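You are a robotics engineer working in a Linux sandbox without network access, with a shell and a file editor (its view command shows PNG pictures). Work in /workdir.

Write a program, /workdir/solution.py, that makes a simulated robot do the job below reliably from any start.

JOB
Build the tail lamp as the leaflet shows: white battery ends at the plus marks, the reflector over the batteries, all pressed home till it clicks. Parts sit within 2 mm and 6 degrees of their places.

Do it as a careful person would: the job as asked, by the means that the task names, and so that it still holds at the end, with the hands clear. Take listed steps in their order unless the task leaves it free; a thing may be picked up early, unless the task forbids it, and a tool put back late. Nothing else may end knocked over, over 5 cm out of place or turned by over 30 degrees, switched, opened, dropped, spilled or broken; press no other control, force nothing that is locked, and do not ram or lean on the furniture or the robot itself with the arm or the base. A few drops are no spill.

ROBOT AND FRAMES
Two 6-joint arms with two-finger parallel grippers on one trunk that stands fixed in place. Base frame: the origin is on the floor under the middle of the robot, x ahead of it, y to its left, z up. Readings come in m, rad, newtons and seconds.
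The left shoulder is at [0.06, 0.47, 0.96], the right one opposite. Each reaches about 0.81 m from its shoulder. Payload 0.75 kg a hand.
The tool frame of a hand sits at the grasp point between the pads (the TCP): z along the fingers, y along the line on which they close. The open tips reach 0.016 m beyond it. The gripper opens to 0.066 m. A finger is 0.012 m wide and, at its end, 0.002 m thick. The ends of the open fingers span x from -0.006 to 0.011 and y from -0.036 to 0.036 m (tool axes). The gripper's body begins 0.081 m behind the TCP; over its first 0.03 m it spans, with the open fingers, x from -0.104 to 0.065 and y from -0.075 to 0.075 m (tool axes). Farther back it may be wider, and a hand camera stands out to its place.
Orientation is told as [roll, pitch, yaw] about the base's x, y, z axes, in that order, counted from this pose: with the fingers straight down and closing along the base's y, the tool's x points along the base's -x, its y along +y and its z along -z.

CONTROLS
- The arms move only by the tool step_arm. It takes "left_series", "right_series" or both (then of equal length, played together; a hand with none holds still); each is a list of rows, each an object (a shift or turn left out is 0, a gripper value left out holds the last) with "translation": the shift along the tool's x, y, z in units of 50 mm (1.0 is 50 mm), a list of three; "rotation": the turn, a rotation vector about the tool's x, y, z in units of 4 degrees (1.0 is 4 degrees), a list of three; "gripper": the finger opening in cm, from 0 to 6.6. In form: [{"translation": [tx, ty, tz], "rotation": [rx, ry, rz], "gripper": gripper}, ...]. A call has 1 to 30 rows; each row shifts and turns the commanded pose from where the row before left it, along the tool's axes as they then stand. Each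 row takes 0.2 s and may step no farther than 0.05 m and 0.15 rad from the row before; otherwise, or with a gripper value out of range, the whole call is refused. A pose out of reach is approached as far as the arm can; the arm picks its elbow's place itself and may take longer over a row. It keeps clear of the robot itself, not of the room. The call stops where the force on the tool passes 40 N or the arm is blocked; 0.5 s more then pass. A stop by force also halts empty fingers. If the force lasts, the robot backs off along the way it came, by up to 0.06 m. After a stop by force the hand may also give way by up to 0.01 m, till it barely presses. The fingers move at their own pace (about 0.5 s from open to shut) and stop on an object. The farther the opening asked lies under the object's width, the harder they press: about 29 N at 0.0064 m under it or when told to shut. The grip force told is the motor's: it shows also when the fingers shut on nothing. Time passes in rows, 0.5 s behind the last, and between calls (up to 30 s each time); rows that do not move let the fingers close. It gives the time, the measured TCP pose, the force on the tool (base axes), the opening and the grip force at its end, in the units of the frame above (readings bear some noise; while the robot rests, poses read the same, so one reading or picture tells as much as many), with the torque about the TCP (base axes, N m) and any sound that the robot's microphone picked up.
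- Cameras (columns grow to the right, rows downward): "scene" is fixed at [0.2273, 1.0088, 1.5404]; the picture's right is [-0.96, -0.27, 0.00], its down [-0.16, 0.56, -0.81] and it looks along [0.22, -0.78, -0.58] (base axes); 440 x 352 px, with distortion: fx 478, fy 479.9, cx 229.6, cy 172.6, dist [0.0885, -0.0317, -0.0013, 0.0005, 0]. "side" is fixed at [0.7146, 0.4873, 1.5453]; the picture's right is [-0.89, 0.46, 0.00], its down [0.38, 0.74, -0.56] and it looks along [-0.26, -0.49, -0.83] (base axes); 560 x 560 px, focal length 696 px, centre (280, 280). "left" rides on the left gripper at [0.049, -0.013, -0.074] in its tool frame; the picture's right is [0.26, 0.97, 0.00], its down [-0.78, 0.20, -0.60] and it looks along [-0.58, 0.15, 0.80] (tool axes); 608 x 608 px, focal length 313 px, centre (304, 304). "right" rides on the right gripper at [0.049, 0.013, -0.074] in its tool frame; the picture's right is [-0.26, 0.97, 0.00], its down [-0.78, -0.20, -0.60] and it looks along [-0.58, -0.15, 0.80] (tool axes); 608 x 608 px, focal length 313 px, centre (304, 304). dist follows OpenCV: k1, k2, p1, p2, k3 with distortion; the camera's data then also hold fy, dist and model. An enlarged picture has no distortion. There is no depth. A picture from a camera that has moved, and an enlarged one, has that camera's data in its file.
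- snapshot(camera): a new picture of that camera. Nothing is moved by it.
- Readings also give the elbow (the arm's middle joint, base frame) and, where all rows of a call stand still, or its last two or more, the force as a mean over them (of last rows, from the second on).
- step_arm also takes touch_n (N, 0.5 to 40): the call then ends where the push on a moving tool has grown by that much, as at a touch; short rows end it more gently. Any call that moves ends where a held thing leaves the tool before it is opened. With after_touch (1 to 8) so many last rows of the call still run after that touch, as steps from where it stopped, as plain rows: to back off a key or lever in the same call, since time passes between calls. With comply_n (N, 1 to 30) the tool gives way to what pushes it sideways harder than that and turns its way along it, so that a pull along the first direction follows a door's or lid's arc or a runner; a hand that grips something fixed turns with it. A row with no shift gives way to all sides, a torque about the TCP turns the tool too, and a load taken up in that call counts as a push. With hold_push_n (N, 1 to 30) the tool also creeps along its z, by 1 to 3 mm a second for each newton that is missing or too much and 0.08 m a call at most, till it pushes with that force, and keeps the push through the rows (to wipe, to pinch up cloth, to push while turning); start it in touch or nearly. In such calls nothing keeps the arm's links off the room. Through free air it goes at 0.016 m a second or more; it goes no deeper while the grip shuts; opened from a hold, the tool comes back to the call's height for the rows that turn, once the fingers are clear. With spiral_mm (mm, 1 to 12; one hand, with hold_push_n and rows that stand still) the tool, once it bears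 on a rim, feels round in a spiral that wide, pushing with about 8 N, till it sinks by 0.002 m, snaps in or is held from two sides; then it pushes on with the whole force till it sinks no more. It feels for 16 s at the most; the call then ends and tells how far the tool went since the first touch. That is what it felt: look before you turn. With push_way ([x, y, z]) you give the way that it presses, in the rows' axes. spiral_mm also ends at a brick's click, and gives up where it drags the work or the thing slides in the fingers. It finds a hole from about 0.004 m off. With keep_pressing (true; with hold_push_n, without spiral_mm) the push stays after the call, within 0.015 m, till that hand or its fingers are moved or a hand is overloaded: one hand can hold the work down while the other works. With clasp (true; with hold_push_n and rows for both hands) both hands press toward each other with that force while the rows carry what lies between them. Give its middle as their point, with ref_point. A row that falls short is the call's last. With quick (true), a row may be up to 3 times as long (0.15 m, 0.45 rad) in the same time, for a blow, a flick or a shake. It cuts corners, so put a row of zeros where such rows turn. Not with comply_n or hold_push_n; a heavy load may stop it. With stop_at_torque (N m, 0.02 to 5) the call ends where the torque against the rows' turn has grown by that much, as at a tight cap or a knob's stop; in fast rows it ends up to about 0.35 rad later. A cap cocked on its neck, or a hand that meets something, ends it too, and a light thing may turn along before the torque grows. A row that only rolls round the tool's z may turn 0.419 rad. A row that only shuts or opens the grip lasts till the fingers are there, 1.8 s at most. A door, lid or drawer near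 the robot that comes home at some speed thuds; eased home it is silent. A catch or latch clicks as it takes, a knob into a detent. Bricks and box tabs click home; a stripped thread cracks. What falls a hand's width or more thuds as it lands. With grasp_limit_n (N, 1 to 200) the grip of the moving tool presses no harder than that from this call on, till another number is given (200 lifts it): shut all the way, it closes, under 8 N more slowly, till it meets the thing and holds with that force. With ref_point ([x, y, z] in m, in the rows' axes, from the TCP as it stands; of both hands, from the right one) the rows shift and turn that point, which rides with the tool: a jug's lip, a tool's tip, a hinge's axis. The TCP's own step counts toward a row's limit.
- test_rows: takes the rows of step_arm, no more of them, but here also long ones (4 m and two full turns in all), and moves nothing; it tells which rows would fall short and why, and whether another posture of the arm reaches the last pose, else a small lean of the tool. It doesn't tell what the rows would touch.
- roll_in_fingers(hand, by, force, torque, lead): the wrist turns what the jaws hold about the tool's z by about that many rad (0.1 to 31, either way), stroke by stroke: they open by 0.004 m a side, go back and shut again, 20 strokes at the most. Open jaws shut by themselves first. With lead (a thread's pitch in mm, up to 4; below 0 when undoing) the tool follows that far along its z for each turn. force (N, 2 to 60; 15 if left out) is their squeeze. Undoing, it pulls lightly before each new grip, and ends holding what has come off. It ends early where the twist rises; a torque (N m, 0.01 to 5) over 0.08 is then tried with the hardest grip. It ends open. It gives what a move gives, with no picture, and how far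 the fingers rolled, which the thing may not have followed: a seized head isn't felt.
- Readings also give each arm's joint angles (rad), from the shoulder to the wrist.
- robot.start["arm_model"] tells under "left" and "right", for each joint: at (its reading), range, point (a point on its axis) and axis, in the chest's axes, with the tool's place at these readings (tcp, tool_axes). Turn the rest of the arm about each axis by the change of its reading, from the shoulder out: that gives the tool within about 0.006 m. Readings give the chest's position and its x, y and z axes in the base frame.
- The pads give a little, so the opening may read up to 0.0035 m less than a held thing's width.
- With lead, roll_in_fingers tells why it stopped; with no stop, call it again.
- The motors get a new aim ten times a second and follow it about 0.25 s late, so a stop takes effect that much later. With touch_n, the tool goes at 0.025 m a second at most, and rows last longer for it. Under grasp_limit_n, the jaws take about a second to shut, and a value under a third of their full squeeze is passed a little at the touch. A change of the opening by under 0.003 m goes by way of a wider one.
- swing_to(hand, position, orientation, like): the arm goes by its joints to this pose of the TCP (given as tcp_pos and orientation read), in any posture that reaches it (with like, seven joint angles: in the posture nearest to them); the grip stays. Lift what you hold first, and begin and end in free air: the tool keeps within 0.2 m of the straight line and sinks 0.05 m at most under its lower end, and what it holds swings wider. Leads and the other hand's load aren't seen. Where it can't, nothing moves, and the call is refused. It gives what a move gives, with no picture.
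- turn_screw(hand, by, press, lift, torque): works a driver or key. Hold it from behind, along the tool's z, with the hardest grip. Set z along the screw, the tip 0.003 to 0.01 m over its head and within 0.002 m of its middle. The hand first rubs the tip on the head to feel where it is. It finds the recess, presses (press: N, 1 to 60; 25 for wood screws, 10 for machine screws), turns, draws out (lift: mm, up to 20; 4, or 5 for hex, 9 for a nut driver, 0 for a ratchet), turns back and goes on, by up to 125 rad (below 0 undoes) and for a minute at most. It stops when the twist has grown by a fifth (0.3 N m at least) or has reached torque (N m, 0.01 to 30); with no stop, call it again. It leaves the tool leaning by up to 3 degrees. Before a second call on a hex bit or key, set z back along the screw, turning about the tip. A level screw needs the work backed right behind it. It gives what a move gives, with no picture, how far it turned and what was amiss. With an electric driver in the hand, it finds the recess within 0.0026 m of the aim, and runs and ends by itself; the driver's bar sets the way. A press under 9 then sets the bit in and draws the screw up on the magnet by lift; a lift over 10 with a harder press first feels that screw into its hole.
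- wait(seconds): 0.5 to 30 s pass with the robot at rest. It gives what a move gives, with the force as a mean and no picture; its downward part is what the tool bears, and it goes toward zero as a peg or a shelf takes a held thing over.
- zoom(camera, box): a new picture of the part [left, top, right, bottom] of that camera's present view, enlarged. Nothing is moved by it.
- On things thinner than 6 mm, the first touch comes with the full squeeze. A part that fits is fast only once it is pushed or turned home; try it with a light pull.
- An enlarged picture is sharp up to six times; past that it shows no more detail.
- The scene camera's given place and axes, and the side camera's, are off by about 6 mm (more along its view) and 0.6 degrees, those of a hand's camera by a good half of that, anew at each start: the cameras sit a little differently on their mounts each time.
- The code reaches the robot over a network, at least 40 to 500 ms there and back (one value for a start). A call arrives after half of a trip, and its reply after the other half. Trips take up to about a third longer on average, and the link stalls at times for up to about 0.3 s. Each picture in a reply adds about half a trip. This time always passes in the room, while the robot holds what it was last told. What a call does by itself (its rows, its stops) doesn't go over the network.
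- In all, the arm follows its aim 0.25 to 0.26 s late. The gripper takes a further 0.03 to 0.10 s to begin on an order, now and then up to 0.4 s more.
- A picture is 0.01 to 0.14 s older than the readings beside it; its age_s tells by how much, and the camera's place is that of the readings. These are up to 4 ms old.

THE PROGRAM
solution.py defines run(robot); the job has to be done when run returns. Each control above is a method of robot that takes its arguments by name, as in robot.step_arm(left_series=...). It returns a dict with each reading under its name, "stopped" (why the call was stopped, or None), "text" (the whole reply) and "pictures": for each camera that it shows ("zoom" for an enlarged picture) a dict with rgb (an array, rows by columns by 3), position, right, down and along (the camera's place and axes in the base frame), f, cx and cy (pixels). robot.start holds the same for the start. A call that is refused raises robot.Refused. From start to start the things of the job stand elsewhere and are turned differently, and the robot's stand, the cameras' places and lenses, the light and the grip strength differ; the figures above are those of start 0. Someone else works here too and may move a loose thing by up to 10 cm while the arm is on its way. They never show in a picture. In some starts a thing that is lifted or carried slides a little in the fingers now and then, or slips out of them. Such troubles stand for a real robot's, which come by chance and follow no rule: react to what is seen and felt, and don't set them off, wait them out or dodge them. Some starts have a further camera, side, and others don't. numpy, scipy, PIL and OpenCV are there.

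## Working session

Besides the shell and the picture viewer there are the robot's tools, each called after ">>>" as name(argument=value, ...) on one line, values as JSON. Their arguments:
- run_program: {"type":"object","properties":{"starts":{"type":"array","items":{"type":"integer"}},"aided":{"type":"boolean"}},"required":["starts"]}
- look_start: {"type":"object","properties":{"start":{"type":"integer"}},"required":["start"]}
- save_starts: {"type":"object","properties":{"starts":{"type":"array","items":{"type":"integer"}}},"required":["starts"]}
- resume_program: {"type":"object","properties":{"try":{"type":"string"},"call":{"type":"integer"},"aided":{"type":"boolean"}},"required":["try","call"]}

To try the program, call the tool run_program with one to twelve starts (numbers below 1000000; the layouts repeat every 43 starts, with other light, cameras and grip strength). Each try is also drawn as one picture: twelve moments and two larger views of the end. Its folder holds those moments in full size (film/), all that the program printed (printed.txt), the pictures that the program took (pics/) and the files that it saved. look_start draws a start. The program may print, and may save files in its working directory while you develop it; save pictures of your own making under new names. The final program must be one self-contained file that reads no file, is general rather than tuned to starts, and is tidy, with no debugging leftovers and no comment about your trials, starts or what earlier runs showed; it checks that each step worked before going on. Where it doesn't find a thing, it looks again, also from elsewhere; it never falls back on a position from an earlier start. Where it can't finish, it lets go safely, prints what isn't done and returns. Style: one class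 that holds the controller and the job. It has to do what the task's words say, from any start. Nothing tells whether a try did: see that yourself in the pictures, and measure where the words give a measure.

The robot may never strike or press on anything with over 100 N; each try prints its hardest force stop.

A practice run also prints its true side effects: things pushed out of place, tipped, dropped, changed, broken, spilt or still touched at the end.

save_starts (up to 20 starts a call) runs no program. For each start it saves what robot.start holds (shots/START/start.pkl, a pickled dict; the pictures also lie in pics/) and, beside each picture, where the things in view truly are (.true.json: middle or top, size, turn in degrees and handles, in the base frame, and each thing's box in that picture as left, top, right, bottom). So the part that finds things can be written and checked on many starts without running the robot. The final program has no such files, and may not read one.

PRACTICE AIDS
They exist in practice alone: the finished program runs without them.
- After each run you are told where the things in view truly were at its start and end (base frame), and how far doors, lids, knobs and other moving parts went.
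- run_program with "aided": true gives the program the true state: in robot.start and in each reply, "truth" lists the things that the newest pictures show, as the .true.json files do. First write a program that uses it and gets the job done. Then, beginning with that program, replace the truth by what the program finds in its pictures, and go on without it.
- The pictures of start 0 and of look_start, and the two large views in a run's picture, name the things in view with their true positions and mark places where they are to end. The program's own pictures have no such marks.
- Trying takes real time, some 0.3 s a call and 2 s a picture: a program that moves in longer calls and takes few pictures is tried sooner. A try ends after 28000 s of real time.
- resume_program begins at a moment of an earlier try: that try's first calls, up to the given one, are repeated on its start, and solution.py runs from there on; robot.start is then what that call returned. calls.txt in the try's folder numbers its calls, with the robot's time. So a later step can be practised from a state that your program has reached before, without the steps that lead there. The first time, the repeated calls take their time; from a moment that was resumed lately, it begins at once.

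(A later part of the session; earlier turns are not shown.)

```bash
cd /workdir; cat src/parts.py src/find.py src/calib.py
```

```text
from arms import *

# ---------------------------------------------------------------- the lamp's parts and the fingers

def base_shape():
    plate, wall, well = outline(58, 29, 4.8), outline(54, 25, 2), outline(51.5, 22.5)
    edges = [loop(plate, 0), loop(plate, 4.9), loop(wall, 4.9), loop(wall, 10.9), loop(well, 10.9), loop(well, 5)]
    solids, rods = [prism(plate, 0, 4.9)] + fence((54, 25), (51.5, 22.5), 0, 10.9), []
    for y in (13, -13):
        rail = outline(16.9, 3, x=29.1, y=y)
        edges += [loop(rail, 11.9), loop(rail, 5), loop(disc(0.85, 16, y, 8), 16.9)]
        solids.append(prism(rail, 0, 11.9))
        rods.append(rod([16, y, 12], [16, y, 15], 1.6))
        blocks = [(outline(0.76, 5, x=x, y=y), 17.8) for x in (-49.85, 3.81)]
        for x in (-41, -5):
            blocks += [(outline(2.8, 0.97, x=x, y=y + side * 8.58), 13.8) for side in (1, -1)]
            edges.append(loop(outline(2.8, 7.6, x=x, y=y), 6.5))
        for block, top in blocks:
            edges += [loop(block, top), posts(block, 5, top)]
            solids.append(prism(block, 0, top))
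        edges += [loop(outline(1.11, 0.62, x=-34.87, y=y - 0.67), 5),
                  loop(outline(2.1, 0.4, x=-12.05, y=y), 5), loop(outline(0.4, 2.1, x=-12.05, y=y), 5)]
        edges += [line([x + side * 2.75, y - 2.7, 5], [x + side * 0.69, y + 2.9, 5], 1)
                  for x in (-26.74, -21.15) for side in (1, -1)]
    return shape(edges, solids, rods)


def battery_shape():
    rings = [loop(disc(7, count=32), z) for z in (-25, 9, 23.7)] + [loop(disc(2.5, count=12), 25)]
    upright = shape(rings, [prism(disc(6.95, count=16), -25, 23.7)], [rod([0, 0, -25], [0, 0, 23.7], 7)])
    return moved(upright, pose(pitch=90 * DEG))


def circuit_shape():
    plate, chip = outline(19, 19, 1.5), outline(3.5, 5, x=-12.5)
    edges = [loop(plate, 0, 1), loop(plate, 1.6, 1), loop(chip, 1.6, 1), loop(chip, 3.3, 1)]
    edges += [loop(disc(r, -13, y, count), 1.6) for y in (13, -13) for r, count in ((2, 12), (3.42, 16))]
    leds = (-11.5, 0, 11.5)
    edges += [loop(disc(2.5, 6, y, 12), 1.6) for y in leds]
    solids = [prism(plate, 0, 1.6), prism(chip, 0, 3.3)] + [prism(disc(2.3, 6, y, 8), 0, 9.5) for y in leds]
    return shape(edges, solids, [rod([6, y, 1.6], [6, y, 7.5], 2.5) for y in leds])


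def mirror_shape():
    block = outline(11, 18.5)
    holes = [loop(disc(5.15, 0, y, 24), 10) for y in (-11.5, 0, 11.5)]
    return shape([loop(block, 0, 1), loop(block, 10, 1), posts(block, 0, 10)] + holes, [prism(block, 0, 10)])


def seal_shape():
    rings = [loop(ring, z) for ring in (outline(58, 29, 5), outline(54.27, 25.27, 1.8)) for z in (0, 2)]
    return shape(rings, fence((58, 29), (54.27, 25.27), 0, 2))


def lens_shape():
    body, rims = outline(58, 29, 4.8), (outline(28.6, 24.6, 3, x=-26), outline(26.5, 22.5, 2, x=-26))
    edges = [loop(body, 0), loop(body, 24)] + [loop(rim, z) for rim in rims for z in (24, 26)]
    return shape(edges, [prism(body, 0, 24)] + fence((28.6, 24.6), (26.5, 22.5), 24, 26, -26))


def reflector_shape():
    plate = outline(26, 22, 2)
    return shape([loop(plate, 0, 1), loop(plate, 7, 1)], [prism(plate, 0, 7)])


def fingers_shape(opening):
    """The two fingers in the tool frame, for an opening in m."""
    edges, solids = [], []
    for side in (1, -1):
        def at(x, z, out=0.0):
            return [x, side * (opening / MM / 2 + 0.1075 * (15 - z) + 0.019 * x + out), z]

        front, back, apex = at(9.38, 16.27), at(-0.48, 15.89), at(3.03, -1.28)
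        edges += [line(front, back, 0.5), line(front, at(16.05, -20), 1), line(back, at(-22.5, -45), 1),
                  line(apex, at(6.48, -20), 1), line(apex, at(-12.86, -45), 1),
                  line(at(9.07, 16.27, 2.23), at(15.45, -15, 12.1), 1)]
        blade = [(9.4, 16.3, 2.2), (-0.5, 15.9, 2.2), (18, -30, 16), (-26, -55, 18), (18, -55, 18)]
        heel = [(18, -30, 16), (26, -41, 17), (26, -49, 18), (19, -56, 18), (19, -81, 18), (-20, -81, 18), (-26, -55, 18)]
        solids += [hull([at(x, z, out) for x, z, thick in part for out in (0, thick)]) for part in (blade, heel)]
    return shape(edges, solids)


def kind(form, half, foot, top, paint, cell, likeness, sharpness, turnable=False):
    """A part's shape, half sizes and heights (mm); its patches of colour from above and the grid (mm) to seek them on;
    how well colours and edges must match a picture; and whether it fits turned end for end."""
    return SimpleNamespace(form=form, half=np.array(half, float), foot=foot, top=top, paint=paint, cell=cell * MM,
                           likeness=likeness, sharpness=sharpness, turnable=turnable)


BLACK, SILVER, WHITE, GROUND = (-0.7, -0.08, -0.1), (0.4, -0.08, -0.11), (0.45, -0.2, -0.3), (0, 0, 0)
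GREEN, DARK_RED, RED, PINK = (-0.25, -0.7, 0.05), (-0.8, 0.9, -0.05), (-0.1, 1.0, -0.35), (0, 0.3, -0.2)
KINDS = {
    "base": kind(base_shape(), (58, 29), 0, 18, [(outline(58, 29, 5), BLACK)], 4, 0.55, 0.3),
    "battery": kind(battery_shape(), (25, 7), -7, 7,
                    [(outline(17, 7, x=-8), GREEN), (outline(8, 7, x=17), WHITE)], 2, 0.68, 0.28),
    "circuit board": kind(circuit_shape(), (19, 19), 0, 10,
                          [(outline(19, 19), GREEN)] + [(disc(3, 6, y), PINK) for y in (-11.5, 0, 11.5)]
                          + [(disc(3.4, -13, y), GROUND) for y in (-13, 13)], 2, 0.5, 0.33),
    "mirror block": kind(mirror_shape(), (11, 18.5), 0, 10,
                         [(outline(11, 18.5), SILVER)] + [(disc(4.6, 0, y), BLACK) for y in (-11.5, 0, 11.5)],
                         2, 0.5, 0.4, True),
    "seal": kind(seal_shape(), (58, 29), 0, 2,
                 [(outline(58, 29, 5), WHITE), (outline(54.3, 25.3, 2), GROUND)], 2, 0.42, 0.4, True),
    "lens": kind(lens_shape(), (58, 29), 0, 26, [(outline(58, 29, 5), DARK_RED)], 4, 0.6, 0.35),
    "reflector": kind(reflector_shape(), (26, 22), 0, 7, [(outline(26, 22), RED)], 3, 0.65, 0.36, True),
}
# Parts that come on a board: their height over the table, the board's middle in their frame, and its half sizes (mm).
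BOARDS = {"battery": (17, (0, 22.5), (36, 44)), "circuit board": (18, (33, 48), (62, 78)),
          "seal": (18, (0, -36), (62, 78)), "reflector": (18, (-30, 48), (62, 78))}


def corners(part_kind, margin=0.0):
    return np.array([[x, y, z] for x, y in outline(*part_kind.half + margin) for z in (part_kind.foot, part_kind.top)]) * MM


def with_part(lamp_kind, name, seat):
    """The lamp's kind once another part sits in it."""
    part_kind, form = KINDS[name], moved(KINDS[name].form, seat)
    if name == "battery":
        form = shape([np.zeros((0, 6))], form.solids)
    paint = [(carry(seat, np.c_[polygon, np.zeros(len(polygon))] * MM)[:, :2] / MM, tint)
             for polygon, tint in part_kind.paint if name != "seal"]
    return SimpleNamespace(**{**vars(lamp_kind), "form": joined([lamp_kind.form, form]), "paint": lamp_kind.paint + paint,
                              "top": max(lamp_kind.top, seat[2, 3] / MM + part_kind.top), "likeness": 0.4})
from parts import *

# ---------------------------------------------------------------- finding parts by their colours

def tints_of(rgb):
    """Brightness, redness and yellowness, which exposure and colour cast only shift."""
    red, green, blue = np.moveaxis(np.log(rgb.astype(np.float32) + 12), -1, 0)
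    return np.dstack([0.6 * (red + green + blue) / 3, red - green, green - blue])


def stencil(part_kind, yaw):
    """A part's tints from above, less their mean, and the window in which they count."""
    half, cell, fine = part_kind.half, part_kind.cell, 4
    radius = int((np.linalg.norm(half) + 9) * MM / cell)

    def fill(canvas, polygon, value):
        points = carry(pose(yaw=yaw), np.c_[polygon, np.zeros(len(polygon))])[:, :2] * MM / cell + radius
        cv2.fillPoly(canvas, [np.rint((points + 0.5) * fine - 0.5).astype(np.int32)], value)

    size = 2 * radius + 1
    tints, window = np.zeros((size * fine, size * fine, 3), np.float32), np.zeros((size * fine, size * fine), np.float32)
    fill(window, outline(*half + 7, 6), 1)
    for polygon, tint in part_kind.paint:
        fill(tints, polygon, tuple(np.multiply(tint, [0.6, 1, 1])))
    if part_kind is KINDS["seal"]:
        fill(window, outline(*half - 10), 0)
    tints, window = (cv2.resize(a, (size, size), interpolation=cv2.INTER_AREA) for a in (tints, window))
    tints = cv2.GaussianBlur(tints, (0, 0), 0.6).transpose(2, 0, 1)
    window /= window.sum()
    tints -= (tints * window).sum((1, 2), keepdims=True)
    return np.vstack([tints * window / np.sqrt((tints ** 2 * window).sum()), window[None]])


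def clear_of(view, covers):
    """Which pixels the given solids (camera frame) leave free."""
    grid = np.stack(np.meshgrid(*[np.arange(2, n, 4) for n in view.size]), -1)
    rays = np.c_[(grid.reshape(-1, 2) - view.centre) / view.f, np.ones(grid.size // 2)]
    free = ~hidden(rays, np.zeros(3), covers, 1.5 * MM)
    return cv2.resize(free.reshape(grid.shape[:2]).astype(np.float32), tuple(view.size.tolist()))


def likely_places(view, camera, clear, part_kind, height, low, high, count):
    """The poses at which a part, lying at a height within a rectangle, looks most like the picture."""
    half, cell = part_kind.half, part_kind.cell
    rim = half.max() * MM
    xs, ys = (a - rim + cell * np.arange(fft.next_fast_len(int((b - a + 2 * rim) / cell) + 12, True))
              for a, b in zip(low, high))
    grid = np.stack(np.meshgrid(xs, ys, [height + (min(part_kind.top, 3) if part_kind.foot else 0.5 * part_kind.top + 2) * MM]), -1)[:, :, 0]
    pixels = project(view, carry(inv(camera), grid))
    blur = max(cell * view.f / (camera[2, 3] - height) / 3.5, 0.3)
    tints = lookup(cv2.GaussianBlur(tints_of(view.rgb), (0, 0), blur), pixels).transpose(2, 0, 1)
    shown = (lookup(clear, pixels) > 0.5) & (pixels >= 0).all(2) & (pixels < view.size).all(2)
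    if not shown.any():
        return []
    tints = (tints - np.median(tints[:, shown], axis=1)[:, None, None]) * shown
    layers = fft.rfft2(np.vstack([tints, [(tints ** 2).sum(0), shown]]).astype(np.float32))
    best, best_yaw = np.zeros(shown.shape), np.zeros(shown.shape)
    for yaw in np.arange(0, 180 if part_kind.turnable else 360, 5 if part_kind is KINDS["seal"] else 15) * DEG:
        pattern = stencil(part_kind, yaw)
        spectra = fft.rfft2(pattern, shown.shape).conj()
        sums = fft.irfft2(np.vstack([layers * spectra[3], [(layers[:3] * spectra[:3]).sum(0)]]), shown.shape)
        spread = np.maximum(sums[3] - (sums[:3] ** 2).sum(0), 0)
        score = np.roll(sums[5] / np.sqrt(spread + 0.002) * (sums[4] > 0.75), pattern.shape[1] // 2, (0, 1))
        best_yaw[score > best] = yaw
        best = np.maximum(best, score)
    best *= ((grid[..., :2] >= low) & (grid[..., :2] <= high)).all(2)
    places = []
    for _ in range(count):
        row, column = np.unravel_index(best.argmax(), best.shape)
        places.append((best[row, column], pose(xs[column], ys[row], height, best_yaw[row, column])))
        best[np.hypot(grid[..., 0] - xs[column], grid[..., 1] - ys[row]) < (half.min() + 15) * MM] = 0
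    return places


def bare_table(looks, points):
    """Which of a grid of points on the table have its plain colour in some view (view, camera, covers)."""
    bare = np.zeros(points.shape[:2], bool)
    for view, camera, covers in looks:
        pixels = project(view, carry(inv(camera), points))
        shown = (lookup(clear_of(view, covers), pixels) > 0.9) & (pixels >= 0).all(2) & (pixels < view.size).all(2)
        if shown.mean() > 0.2:
            tints = lookup(cv2.GaussianBlur(tints_of(view.rgb), (0, 0), 1.5), pixels)
            bare |= shown & (np.abs(tints - np.median(tints[shown], axis=0)) < [0.2, 0.07, 0.1]).all(2)
    return bare
from find import *

# ---------------------------------------------------------------- what the pictures tell of the arms

ERROR_SIZES = np.r_[np.full(6, 0.04), 1e-4, 0.04, 0.04, 1e-4, 0.04, 1e-4, doubt(1, 1, 0.3, 0.3)]
SIGHTING_NOISE = doubt(0.5, 0.5, 0.25, 0.25)


def true_tool(arm, q):
    """The tool's pose for read joint angles, and how the joints' and the mount's errors move it."""
    offset, sag, mount = np.split(arm.errors, 3)
    load = forward(arm.chain, q)[1][2]
    T, moves = forward(arm.chain, q + offset + sag * load)
    return T @ untwist(mount), np.c_[moves, moves * load, np.kron(np.eye(2), T[:3, :3])]


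def read_joints(arm, goal):
    """The joint readings at which the tool truly has a pose, or None if there are none."""
    offset, sag, mount = np.split(arm.errors, 3)
    goal = goal @ inv(untwist(mount))
    q = inverse(arm.chain, goal)
    T, moves = forward(arm.chain, q)
    q = q + np.linalg.solve(moves.T @ moves + 1e-5 * np.eye(6), moves.T @ gap(goal, T))
    reached = np.linalg.norm(gap(goal, T)[:3]) < 2 * MM
    q = q - offset - sag * forward(arm.chain, q - offset)[1][2]
    low, high = arm.chain.limits.T
    return q if np.all((q > low + 0.06) & (q < high - 0.06)) and q[2] > STRAIGHT_ELBOW and reached else None


def adjust(arms, sightings, table):
    """Fit the arms' errors and the poses of the sighted things to all sightings. Returns the table's height."""
    spots = list({id(s.spot): s.spot for s in sightings}.values())
    column = {id(spot): 37 + 6 * k for k, spot in enumerate(spots)}
    size = 37 + 6 * len(spots)
    for rounds in range(4):
        normal, pull = np.zeros((size, size)), np.zeros(size)

        def add(columns, slope, miss, weight):
            normal[np.ix_(columns, columns)] += slope.T @ weight @ slope
            pull[columns] -= slope.T @ weight @ miss

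        for arm in arms:
            add(18 * arm.index + np.arange(18), np.eye(18), arm.errors, np.diag(ERROR_SIZES ** -2))
        add([36], np.eye(1), np.array([table - TABLE_GUESS]), np.eye(1) / (4 * MM) ** 2)
        for spot in spots:
            slope = np.c_[np.eye(6), -np.eye(6)[2]]
            miss = np.r_[0, 0, spot.pose[2, 3] - table - spot.height, spot.pose[2, 1], -spot.pose[2, 0], 0]
            odd = np.sum((miss / spot.slack) ** 2) / 100 * (rounds > 1)
            add(np.r_[column[id(spot)] + np.arange(6), 36], slope, miss, np.diag(spot.slack ** -2) / (1 + odd ** 2))
        for s in sightings:
            tool, moves = true_tool(s.arm, s.q)
            seen = tool @ s.arm.eye @ s.T
            moves[:3] += np.cross(moves[3:].T, seen[:3, 3] - tool[:3, 3]).T
            miss = twist(inv(s.spot.pose) @ seen)
            weight = s.weight @ np.linalg.inv(np.eye(6) + SIGHTING_NOISE[:, None] ** 2 * s.weight)
            add(np.r_[18 * s.arm.index + np.arange(18), column[id(s.spot)] + np.arange(6)],
                np.c_[np.kron(np.eye(2), s.spot.pose[:3, :3].T) @ moves, -np.eye(6)],
                miss, weight / (1 + miss @ weight @ miss / 20))
        step = np.linalg.solve(normal, pull)
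        for arm in arms:
            arm.errors = arm.errors + step[18 * arm.index:18 * arm.index + 18]
        for spot in spots:
            spot.pose = spot.pose @ untwist(step[column[id(spot)]:][:6])
        table += step[36]
    return table
```

```bash
cd /workdir; cat src/plan.py; sed -n 1,330p src/job.py
```

```text
from calib import *

# ---------------------------------------------------------------- grasps, steps and the choice among them

def grasp(x, z, yaw, lean, width, heel=0, cost=0.0, fits=True):
    """A way to hold a part: the fingertips' place in its frame (mm), their angles (degrees) and the width held."""
    low, z = z * MM, z + 4 * abs(np.sin(lean * DEG))
    cost += 0.5 * (lean / (30 if lean > 0 else 20)) ** 2 + 0.3 * (x / 30) ** 2 + 0.1 * abs(heel)
    return SimpleNamespace(tool=pinch(x, 0, z, yaw * DEG, lean * DEG, heel * DEG), point=shift(x, 0, z),
                           low=low, width=width * MM, cost=cost, fits=fits)


def plain_grasps(z, widths, leans):
    return [grasp(0, z, yaw + end, lean, width) for yaw, width in widths for end in (0, 180) for lean in leans]


def grasps_of(name):
    leans = (-16, -8, 0, 8, 16, 24)
    ends = [(0, 1), (180, -1)]
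    if name == "base":
        return ([grasp(way * x, 1.5, yaw, lean, 58) for yaw, way in ends for x in (0, 15, 30) for lean in (*leans, 32, 40)]
                + [grasp(52.75, 6, yaw, lean, 2.5, cost=0.8, fits=False) for yaw in (90, -90) for lean in (16, 24, 32, 40)])
    if name == "lens":
        return ([grasp(way * x, 14, yaw, lean, 58, fits=x < 30 and lean < 40)
                 for yaw, way in ends for x in (0, 18, 32) for lean in (*leans, 32, 40)])
    return {"battery": plain_grasps(-2, [(0, 14)], (*leans, 32)),
            "circuit board": plain_grasps(-1, [(0, 38), (90, 38)], leans),
            "mirror block": plain_grasps(3.5, [(0, 37), (90, 22)], (*leans, 32, 40)),
            "seal": plain_grasps(-1.3, [(0, 58)], leans),
            "reflector": plain_grasps(4, [(0, 44), (90, 52)], leans)}[name]


def step(name, seat, entry, play, care, dip=0.0, clicks=True):
    """A step of the leaflet: the part's seat in the base, the height over it at which the part is guided, and its play
    (mm); what an awkward posture costs; and how far one corner leads (mm) where the part goes round the wall."""
    return SimpleNamespace(name=name, seat=shift(*seat), entry=entry, play=play, care=care, dip=dip, clicks=clicks)


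STEPS = [
    step("battery", (-22.6, 13, 13.5), 11.5, 0.6, 0.7),
    step("battery", (-22.6, -13, 13.5), 11.5, 0.6, 0.7),
    step("circuit board", (29, 0, 12), 5, 0.5, 1.0),
    step("mirror block", (35, 0, 13.6), 8.5, 0.6, 0.7, clicks=False),
    step("seal", (0, 0, 5), 6.1, 0.7, 1.5, dip=3.8, clicks=False),
    step("lens", (0, 0, 7.3), 3.6, 0.7, 1.5, dip=2.3),
    step("reflector", (-26, 0, 31.3), 2.2, 0.35, 1.5),
]
GRASPS = {name: grasps_of(name) for name in KINDS}
DEPTH_PLAY = {"base": 1.5, "battery": 1.5, "mirror block": 2, "lens": 3}  # mm that the fingertips may be too high or low
MOVE_COSTS = {"base": 1.0, "lens": 0.8, "mirror block": 0.8, "reflector": 2.0, "circuit board": 6.0, "battery": 6.0, "seal": 6.0}


def strain(arm, tools, care=0.0):
    """How awkward poses of the tool are for an arm; endless where it can't take them. Care asks for a bent elbow."""
    cost = np.full(len(tools), np.inf)
    near = np.linalg.norm(wrist_of(arm.chain, tools), axis=1) < arm.chain.lengths.sum() - 5 * MM
    offset, sag, _ = np.split(arm.errors, 3)
    q = inverse(arm.chain, tools[near]) - offset - sag * [0, -0.55, -0.3, 0, 0, 0]
    low, high = arm.chain.limits.T
    room = np.minimum(q - low, high - q).min(1)
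    straight = 12 * care * np.maximum(1.05 - q[:, 2], 0) ** 2 + 10 * np.maximum(0.75 - q[:, 2], 0) ** 2
    cramped = 100 * np.maximum(0.24 - room, 0) ** 2
    able = (room > 0.22) & (q[:, 2] > 0.58) if care else (room > 0.12) & (q[:, 2] > STRAIGHT_ELBOW + 0.1)
    cost[near] = np.where(able, straight + cramped + 0.3 * q[:, 3] ** 2 + 0.01 * q[:, 5] ** 2, np.inf)
    return cost


def clearance(points, obstacles):
    """How far points are, across the table, from the nearest of some rectangles (pose, half sizes in mm, top)."""
    least = np.full(points.shape[:-1], np.inf)
    for T, half, _ in obstacles:
        beyond = np.abs(carry(inv(T), points)[..., :2]) - half * MM
        least = np.minimum(least, np.linalg.norm(np.maximum(beyond, 0), axis=-1) + np.minimum(beyond.max(-1), 0))
    return least


def has_room(name, places, ground, obstacles, margin):
    """At which poses a part lies on the known ground (points) and, with a margin (mm), clear of the obstacles."""
    half, bounds = KINDS[name].half * MM, ConvexHull(ground).equations
    axes, middles = places[:, :2, :2], places[:, :2, 3]
    feet = (axes @ outline(*half * 0.7).T).transpose(0, 2, 1) + middles[:, None]
    free = (feet @ bounds[:, :2].T + bounds[:, 2] < 0).all((1, 2))
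    half = half + np.array(margin) * MM
    for T, other, _ in obstacles:
        between, overlap = middles - T[:2, 3], np.abs(T[:2, :2].T @ axes)
        free &= np.any(np.c_[np.abs(between @ T[:2, :2]) - overlap @ half - other * MM,
                             np.abs(between[:, None] @ axes)[:, 0] - other * MM @ overlap - half] > 0, axis=1)
    return free


def free_places(name, ground, obstacles, height):
    """Poses at which a part can lie on the table with room for the fingers."""
    long = KINDS[name].half.max() > 30
    xs, ys = (np.arange(a, b, 15 * MM) for a, b in zip(ground.min(0), ground.max(0)))
    x, y, yaw = (a.ravel() for a in np.meshgrid(xs, ys, np.arange(0, 360, 20 if long else 45) * DEG))
    places = np.tile(pose(z=height - KINDS[name].foot * MM), (len(x), 1, 1))
    places[:, :3, :3] = Rotation.from_rotvec(np.outer(yaw, UP)).as_matrix()
    places[:, 0, 3], places[:, 1, 3] = x, y
    return places[has_room(name, places, ground, obstacles, (9 if long else 16, 16))]


def holding_costs(arms, grasps, places, care=0.0):
    """For each arm and grasp (rows), the cost of holding a part at each place."""
    return np.array([strain(arm, places @ g.tool, care) + g.cost / 2 for arm in arms for g in grasps])


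def hand_points(opening):
    """Points of the fingers and of the gripper's body that come lowest, in the tool frame."""
    fingers = [(x, side * (opening / MM / 2 + out), z) for side in (1, -1)
               for x, out, z in ((0, 3, 16), (9, 3, 16), (-5, 8, 3), (12, 8, 3), (-10, 13, -10), (14, 13, -10))]
    body = [(x, y, -81) for x in (-104, 65) for y in (-75, 0, 75)]
    return np.array(fingers + body) * MM


def crowding(held, place, obstacles):
    """A cost for open fingers or a hand that would come down on a neighbouring thing."""
    points = carry(place @ held.tool, hand_points(min(held.width + 14 * MM, WIDE_OPEN)))
    depths = [np.minimum(2 * MM - clearance(points, [thing]), thing[2] + 2 * MM - points[:, 2]).max() for thing in obstacles]
    return 0.8 * max([0, *depths]) / MM
from plan import *

# ---------------------------------------------------------------- the controller and the job

STIFFNESS = np.array([43, 265, 227, 10, 37, 10])  # N m per rad
SAG = np.array([0, 12, 6, 3.3, 3.3, 0]) / STIFFNESS  # rad per m of lever
FRICTION = np.array([4, 12, 9, 1, 1, 4]) * 1e-3  # rad that a sliding joint trails its aim
SCATTER = np.array([1.5, 3, 4, 2, 3.5, 3]) * 1e-3  # rad round the place where it comes to rest
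RUN_UP = np.array([6, 8, 10, 12, 14, 14]) * 1e-3  # rad that make sure that it breaks loose
SWING, LIFT, NOD = 0, 1, 4  # the shoulder's two joints and the wrist's pitch
CARRY_HEIGHT = 50 * MM
WORK_AREA = np.array([[0.1, -0.4], [0.74, 0.45]])
# Where the hands look from: the arm, its fingertips' x and y (mm) and its lean (degrees).
LOOKOUTS = [[(0, 300, 170, -4), (0, 370, 170, 4), (0, 440, 170, 12), (1, 300, -90, -4), (1, 370, -90, 4), (1, 440, -90, 12)],
            [(1, 250, -190, -8), (1, 360, -200, 0), (1, 460, -180, 14), (1, 370, -60, 8),
             (0, 250, 70, -8), (0, 370, 80, 8), (0, 330, 290, 0), (0, 450, 260, 14)]]


def lifted(T, height):
    return pose(z=height) @ T


def apart(a, b):
    return np.linalg.norm(a[:2, 3] - b[:2, 3])


def turn_between(a, b):
    return abs(wrap(yaw_of(a) - yaw_of(b)))


def in_units(tolerance, miss):
    """A miss in units of a tolerance: six sizes, or six allowed deviations as columns."""
    return np.linalg.solve(np.diag(tolerance) if tolerance.ndim == 1 else tolerance, miss)


def gripper_row(opening):
    return {"gripper": float(np.clip(opening * 100, 0, 6.6))}


class LampBuilder:
    def __init__(self, robot):
        self.robot = robot
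        start = robot.start
        chest = frame(np.array(start["chest axes"]).T, start["chest position"])
        self.arms = [
            SimpleNamespace(name=name, index=index, chain=chain_of(start["arm_model"][name], chest), errors=np.zeros(18),
                            lag=np.c_[np.zeros(6), SAG, FRICTION], lens=view_of(start["pictures"][name]),
                            lag_doubt=np.array([np.diag([4e-3, 0.3 * s, 0.3 * f + 1e-3]) ** 2 for s, f in zip(SAG, FRICTION)]),
                            held=None, parked=False, eye_fits=[])
            for index, name in enumerate(("left", "right"))]
        self.parts = [SimpleNamespace(name=name, kind=KINDS[name], pose=None, spot=None, home=None)
                      for name in ["base"] + [s.name for s in STEPS]]
        self.lamp = self.parts[0]
        self.steps = list(STEPS)
        self.table = TABLE_GUESS
        self.sightings, self.boards, self.ground = [], {}, np.zeros((0, 2))
        self.failed_grasps = []
        self.landmark = None
        self.seated = None  # the pose in the lamp of the present step's part, once it is home
        self.note(start)
        for arm in self.arms:
            arm.aim = arm.q.copy()
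            arm.eye = arm.given_eye = inv(forward(arm.chain, arm.q)[0]) @ arm.lens.read

    # ------------------------------------------------------------ moving

    def note(self, reply):
        for arm in self.arms:
            turn = Rotation.from_euler("xyz", reply[f"{arm.name}_orientation"]).as_matrix()
            q = np.array(reply[f"{arm.name}_joint angles"])[JOINTS]
            T, moves = forward(arm.chain, q)
            miss = gap(frame(turn @ TOOL_DOWN, reply[f"{arm.name}_tcp_pos"]), T)
            weight = np.array([15, 15, 15, 1, 1, 1]) ** 2
            arm.q = q + np.linalg.solve(moves.T * weight @ moves + np.eye(6), moves.T * weight @ miss)
            arm.width = reply[f"{arm.name}_width"]
        if self.steps and self.steps[0].clicks and any(sound in str(reply.get("heard")) for sound in ("snap", "click")):
            self.seated = self.steps[0].seat

    def play(self, arm, rows):
        """Run rows on one arm. Returns whether nothing stopped it."""
        reply = self.robot.step_arm(**{f"{arm.name}_series": rows})
        self.note(reply)
        if reply["stopped"]:
            arm.aim = self.aim_for(arm, arm.q)
            arm.lag_doubt[:, 0, 0] += 1e-4
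        return not reply["stopped"]

    def check_hold(self, arm):
        part = arm.held
        if part and arm.width < max(part.grasp.width - 5 * MM, 0.5 * MM):
            here, places = self.tool(arm) @ part.grip, [part.home]
            if part is not self.lamp and self.lamp.pose is not None:
                places.append(self.lamp.pose @ self.steps[0].seat @ shift(z=self.steps[0].entry / 2))
            part.pose = next((place for place in places if apart(here, place) < 10 * MM), None)
            arm.held = None
            raise RuntimeError(f"the {part.name} is not in the fingers")

    def tool(self, arm):
        return true_tool(arm, arm.q)[0]

    def lag_terms(self, arm, q, ways):
        """What a joint's lag behind its aim grows with: a bias, the weight's lever and the way it slides."""
        return np.c_[np.ones(6), forward(arm.chain, q)[1][2], ways]

    def aim_for(self, arm, q, ways=np.zeros(6)):
        return q + (arm.lag * self.lag_terms(arm, q, ways)).sum(1)

    def drive(self, arm, aims, opening=None, speed=25 * MM):
        """Lead the joints' aims through the given angles. Returns whether nothing stopped the arm."""
        path = [arm.aim]
        for aim in aims:
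            change = aim - path[-1]
            moves = forward(arm.chain, aim)[1] @ change
            count = max(np.linalg.norm(moves[:3]) / speed, np.linalg.norm(moves[3:]) / 0.1, np.abs(change).max() / 0.1)
            path += list(np.linspace(path[-1], aim, int(count) + 2)[1:])
        poses = [forward(arm.chain, aim)[0] for aim in path + path[-1:]]
        steps = [twist(inv(a) @ b) for a, b in zip(poses, poses[1:])]
        rows = [{"translation": (s[:3] / (50 * MM)).tolist(), "rotation": (s[3:] / (4 * DEG)).tolist()} for s in steps]
        if opening is not None:
            rows[0].update(gripper_row(opening))
        arm.parked = False
        for first in range(0, len(rows), 30):
            free = self.play(arm, rows[first:first + 30])
            if free:
                arm.aim = path[min(first + 30, len(path) - 1)]
            self.check_hold(arm)
            if not free:
                return False
        return True

    def follow(self, arm, path, opening=None, speed=25 * MM, touching=False):
        """Take the joints along a path and, in free air, learn how far they trail their aims."""
        changes = np.diff([arm.q, *path], axis=0)
        ways = np.sign(changes) * (np.abs(changes) > 1e-3)
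        aims = [self.aim_for(arm, q, way) for q, way in zip([arm.q, *path], [ways[0], *ways])]
        arm.lag_doubt[:, 0, 0] += (5e-4 + min(0.01 * np.abs(path[-1] - arm.q).max(), 4e-3)) ** 2
        if not self.drive(arm, aims, opening, speed):
            return False
        terms = self.lag_terms(arm, arm.q, ways[-1])
        for j in np.flatnonzero(ways[-1] * (not touching)):
            spread = arm.lag_doubt[j] @ terms[j]
            gain = spread / (terms[j] @ spread + SCATTER[j] ** 2)
            arm.lag[j] += gain * np.clip(arm.aim[j] - arm.q[j] - arm.lag[j] @ terms[j], -0.02, 0.02)
            arm.lag_doubt[j] -= np.outer(gain, spread)
        return True

    def miss_of(self, arm, goal, point):
        """How far a point of the tool (its pose in the tool frame) is from its goal, in the goal's axes."""
        T, moves = true_tool(arm, arm.q)
        here, back = T @ point, np.kron(np.eye(2), goal[:3, :3].T)
        moves = moves[:, :6]
        moves[:3] += np.cross(moves[3:].T, here[:3, 3] - T[:3, 3]).T
        return back @ gap(goal, here), back @ moves

    def is_at(self, arm, goal, point, tolerance):
        return np.all(np.abs(in_units(tolerance, self.miss_of(arm, goal, point)[0])) < 1)

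    def nudge(self, arm, goal, point, tolerance, joints=None):
        """Correct a small miss with as few joints as will do, since each one that moves adds scatter.

        Where the joints are given, the move may touch something and is slow."""
        miss, moves = self.miss_of(arm, goal, point)
        lifts = (goal[:3, :3] @ moves[:3])[2]
        miss, moves = in_units(tolerance, miss), in_units(tolerance, moves)
        choices = []
        for bits in [sum(1 << j for j in joints)] if joints else range(1, 64):
            used = (bits >> np.arange(6)) & 1
            slope = moves * used
            change = np.linalg.solve(slope.T @ slope + 30 * np.eye(6), slope.T @ miss)
            choices.append((((miss - slope @ change) ** 2).sum() + 0.03 * ((slope * SCATTER) ** 2).sum() + 0.1 * used.sum(),
                            bits, change))
        change = min(choices)[2]
        change /= max(np.abs(change).max() / 0.08, 1)
        ways = np.sign(np.where(np.abs(lifts) > 0.1, -lifts, change)) * (change != 0)
        run_up = np.where(change * ways > RUN_UP, 0, ways * (np.minimum(change * ways, 0) - RUN_UP))
        path = [arm.q + run_up, arm.q + change]
        return self.follow(arm, path if run_up.any() else path[1:], speed=(3 if joints else 5) * MM, touching=bool(joints))

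    def home_in(self, arm, goal, point, tolerance, tries=10, joints=None):
        """Nudge until the readings put a point of the tool at its goal."""
        for _ in range(tries):
            if self.is_at(arm, goal, point, tolerance):
                return True
            self.nudge(arm, goal, point, tolerance, joints)
        return self.is_at(arm, goal, point, tolerance)

    def bear_down(self, arm, force, point):
        """Aim so that a point of the tool pushes straight down with a force."""
        here = pose(*(self.tool(arm) @ point)[:3, 3])
        lifts = self.miss_of(arm, here, point)[1][2]
        rest = self.aim_for(arm, arm.q, -np.sign(lifts) * (np.abs(lifts) > 0.1))
        return self.drive(arm, [rest - force * lifts / STIFFNESS], speed=3 * MM)

    def relax(self, arm):
        self.drive(arm, [self.aim_for(arm, arm.q)], speed=6 * MM)

    def grip(self, arm, opening):
        self.play(arm, [gripper_row(opening), {}, {}])

    def joints(self, arm, goal):
        q = read_joints(arm, goal)
        if q is None:
            raise RuntimeError(f"a pose is out of the {arm.name} arm's reach")
        return q

    def glide(self, arm, goal, opening=None, speed=8 * MM, touching=False):
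        """Move the tool along a short, nearly straight way."""
        q = self.joints(arm, goal)
        if np.abs(q - arm.q).max() > 1:
            return self.travel(arm, goal, opening)
        return self.follow(arm, [q], opening, speed, touching)

    def raised(self, arm, q, height):
        """Joint angles with the tool higher up: straight above if that is in reach, else by the shoulder alone."""
        T, moves = true_tool(arm, q)
        above = read_joints(arm, lifted(T, height))
        return above if above is not None and np.abs(above - q).max() < 1 else q + np.eye(6)[LIFT] * height / moves[2, LIFT]

    def rise(self, arm, height):
        self.follow(arm, [self.raised(arm, arm.q, height)], speed=6 * MM, touching=True)

    def travel(self, arm, goal, opening=None):
        """Move the tool to a pose by a way that stays above the things on the table."""
        points = hand_points(arm.width)
        if arm.held:
            points = np.vstack([points, carry(arm.held.grip, corners(arm.held.kind))])

        def high(q):
            lack = self.table + CARRY_HEIGHT - carry(true_tool(arm, q)[0], points)[:, 2].min()
            return self.raised(arm, q, lack) if lack > 0 else q

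        end = self.joints(arm, goal)
        first, last = high(arm.q), high(end)
        way = [high(q) for q in np.linspace(first, last, int(np.abs(last - first).max() / 0.15) + 2)] + [end]
        way = [q for q, before in zip(way, [arm.q] + way) if np.abs(q - before).max() > 5e-3]
        if not self.follow(arm, way or [end], opening):
            raise RuntimeError(f"the {arm.name} arm was stopped on its way")
        return True

    def park(self, arm):
        if not arm.parked:
            self.travel(arm, pinch(250, 400 * (1 - 2 * arm.index), 950, np.pi))
            arm.parked = True

    def make_room(self, arm):
        self.park(self.arms[1 - arm.index])

    # ------------------------------------------------------------ seeing

    def picture(self, arm, points=None):
        """A new view of a hand's camera, enlarged round the given points (camera frame)."""
        if points is not None:
            lens = arm.lens
            pixels = np.clip(project(lens, points), 0, lens.size)
            low, high = pixels.min(0), pixels.max(0)
            side = int(np.clip((high - low).max() + 30, 110, lens.size.min()))
            left, top = np.clip((low + high - side) / 2, 0, lens.size - side).astype(int).tolist()
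            if side < 0.85 * lens.size.min():
                box = [left, top, left + side, top + side]
                return view_of(self.robot.zoom(camera=arm.name, box=box)["pictures"]["zoom"])
        return view_of(self.robot.snapshot(camera=arm.name)["pictures"][arm.name])

    def find_fingertips(self, arm, view):
        """Measure where the hand's camera truly sits from the open fingers that it shows."""
        fingers = moved(shape([fingers_shape(arm.width).edges], []), inv(arm.given_eye))
        arm.eye_fits.append(best_fit(view, fingers, np.eye(4), np.array([2.5, 2.5, 4.5, 5, 5, 5]) * MM, tries=14))
        arm.eye = arm.given_eye @ inv(max(arm.eye_fits, key=merit).T)

    def camera(self, arm):
        return self.tool(arm) @ arm.eye

    def covers(self, arm, with_held=True):
        """The solids of the fingers and of what they hold, in the camera's frame."""
        solids = moved(fingers_shape(arm.width), inv(arm.eye)).solids
        if arm.held and with_held:
            solids += moved(arm.held.kind.form, inv(arm.eye) @ arm.held.grip).solids
        return solids

    def levels(self, part):
        """The heights over the table at which a part may lie flat."""
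        return [level * MM for level in ([BOARDS[part.name][0]] if part.name in BOARDS else []) + [-part.kind.foot]]

    def record(self, arm, q, part, fit):
        """Keep a sighting of a resting part, in place of any from the same posture."""
        if part.spot is None:
            T = true_tool(arm, q)[0] @ arm.eye @ fit.T
            level = min(self.levels(part), key=lambda height: abs(T[2, 3] - self.table - height))
            slack = doubt(1000, 0.7, 0.3, 90) * [1, 1, 1, 20 if part.name == "battery" else 1, 1, 1]
            part.spot = SimpleNamespace(pose=T, height=level, slack=slack)
        self.sightings = [s for s in self.sightings
                          if s.spot is not part.spot or s.arm is not arm or np.abs(s.q - q).max() > 0.03]
        self.sightings.append(SimpleNamespace(arm=arm, q=q, spot=part.spot, T=fit.T, weight=fit.weight))

    def calibrate(self):
        self.table = adjust(self.arms, self.sightings, self.table)
        for part in self.parts:
            if part.spot and part.pose is not None:
                part.pose = part.spot.pose

    def fit_either_end(self, view, part, guess, spread, covers, tries):
        ends = [guess, guess @ pose(yaw=np.pi)] if part.name in ("base", "lens") else [guess]
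        return max((best_fit(view, part.kind.form, end, spread, covers, tries) for end in ends), key=merit)

    def sight(self, arm, part, far):
        """Find a resting part near its known pose, from afar or close by. Returns whether it is there."""
        camera, covers, part_kind = self.camera(arm), self.covers(arm), part.kind
        guess = inv(camera) @ part.pose
        view = self.picture(arm, carry(guess, corners(part_kind, 16 if far else 5)))
        fits = [best_fit(view, part_kind.form, guess, doubt(4, 2.5, 1.2, 2.5) if far else doubt(1.5, 1, 0.7, 1), covers, 4)]
        if far or fits[0].score < part_kind.sharpness + 0.05:
            middle = part.pose[:2, 3]
            for _, place in likely_places(view, camera, clear_of(view, covers), part_kind, part.pose[2, 3],
                                          middle - 25 * MM, middle + 25 * MM, 1):
                if (part_kind.turnable or part.name in ("base", "lens")) and turn_between(place, part.pose) > np.pi / 2:
                    place = place @ pose(yaw=np.pi)
                fits.append(best_fit(view, part_kind.form, inv(camera) @ place, doubt(3.5, 3, 1.5, 6), covers, 6))
        fit = max(fits, key=merit)
        if fit.score < part_kind.sharpness or fit.count < 40:
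            return False
        if apart(camera @ fit.T, part.pose) > (12 if far else 4) * MM or turn_between(camera @ fit.T, part.pose) > 5 * DEG:
            part.spot = None
        self.record(arm, arm.q, part, fit)
        self.calibrate()
        part.pose = self.camera(arm) @ fit.T
        return True

    def candidates(self, arm, view, part, lenient):
        """Things in a view that have a part's colours and, enlarged, its edges."""
        camera, covers, found = self.camera(arm), self.covers(arm), []
        clear = clear_of(view, covers)
```

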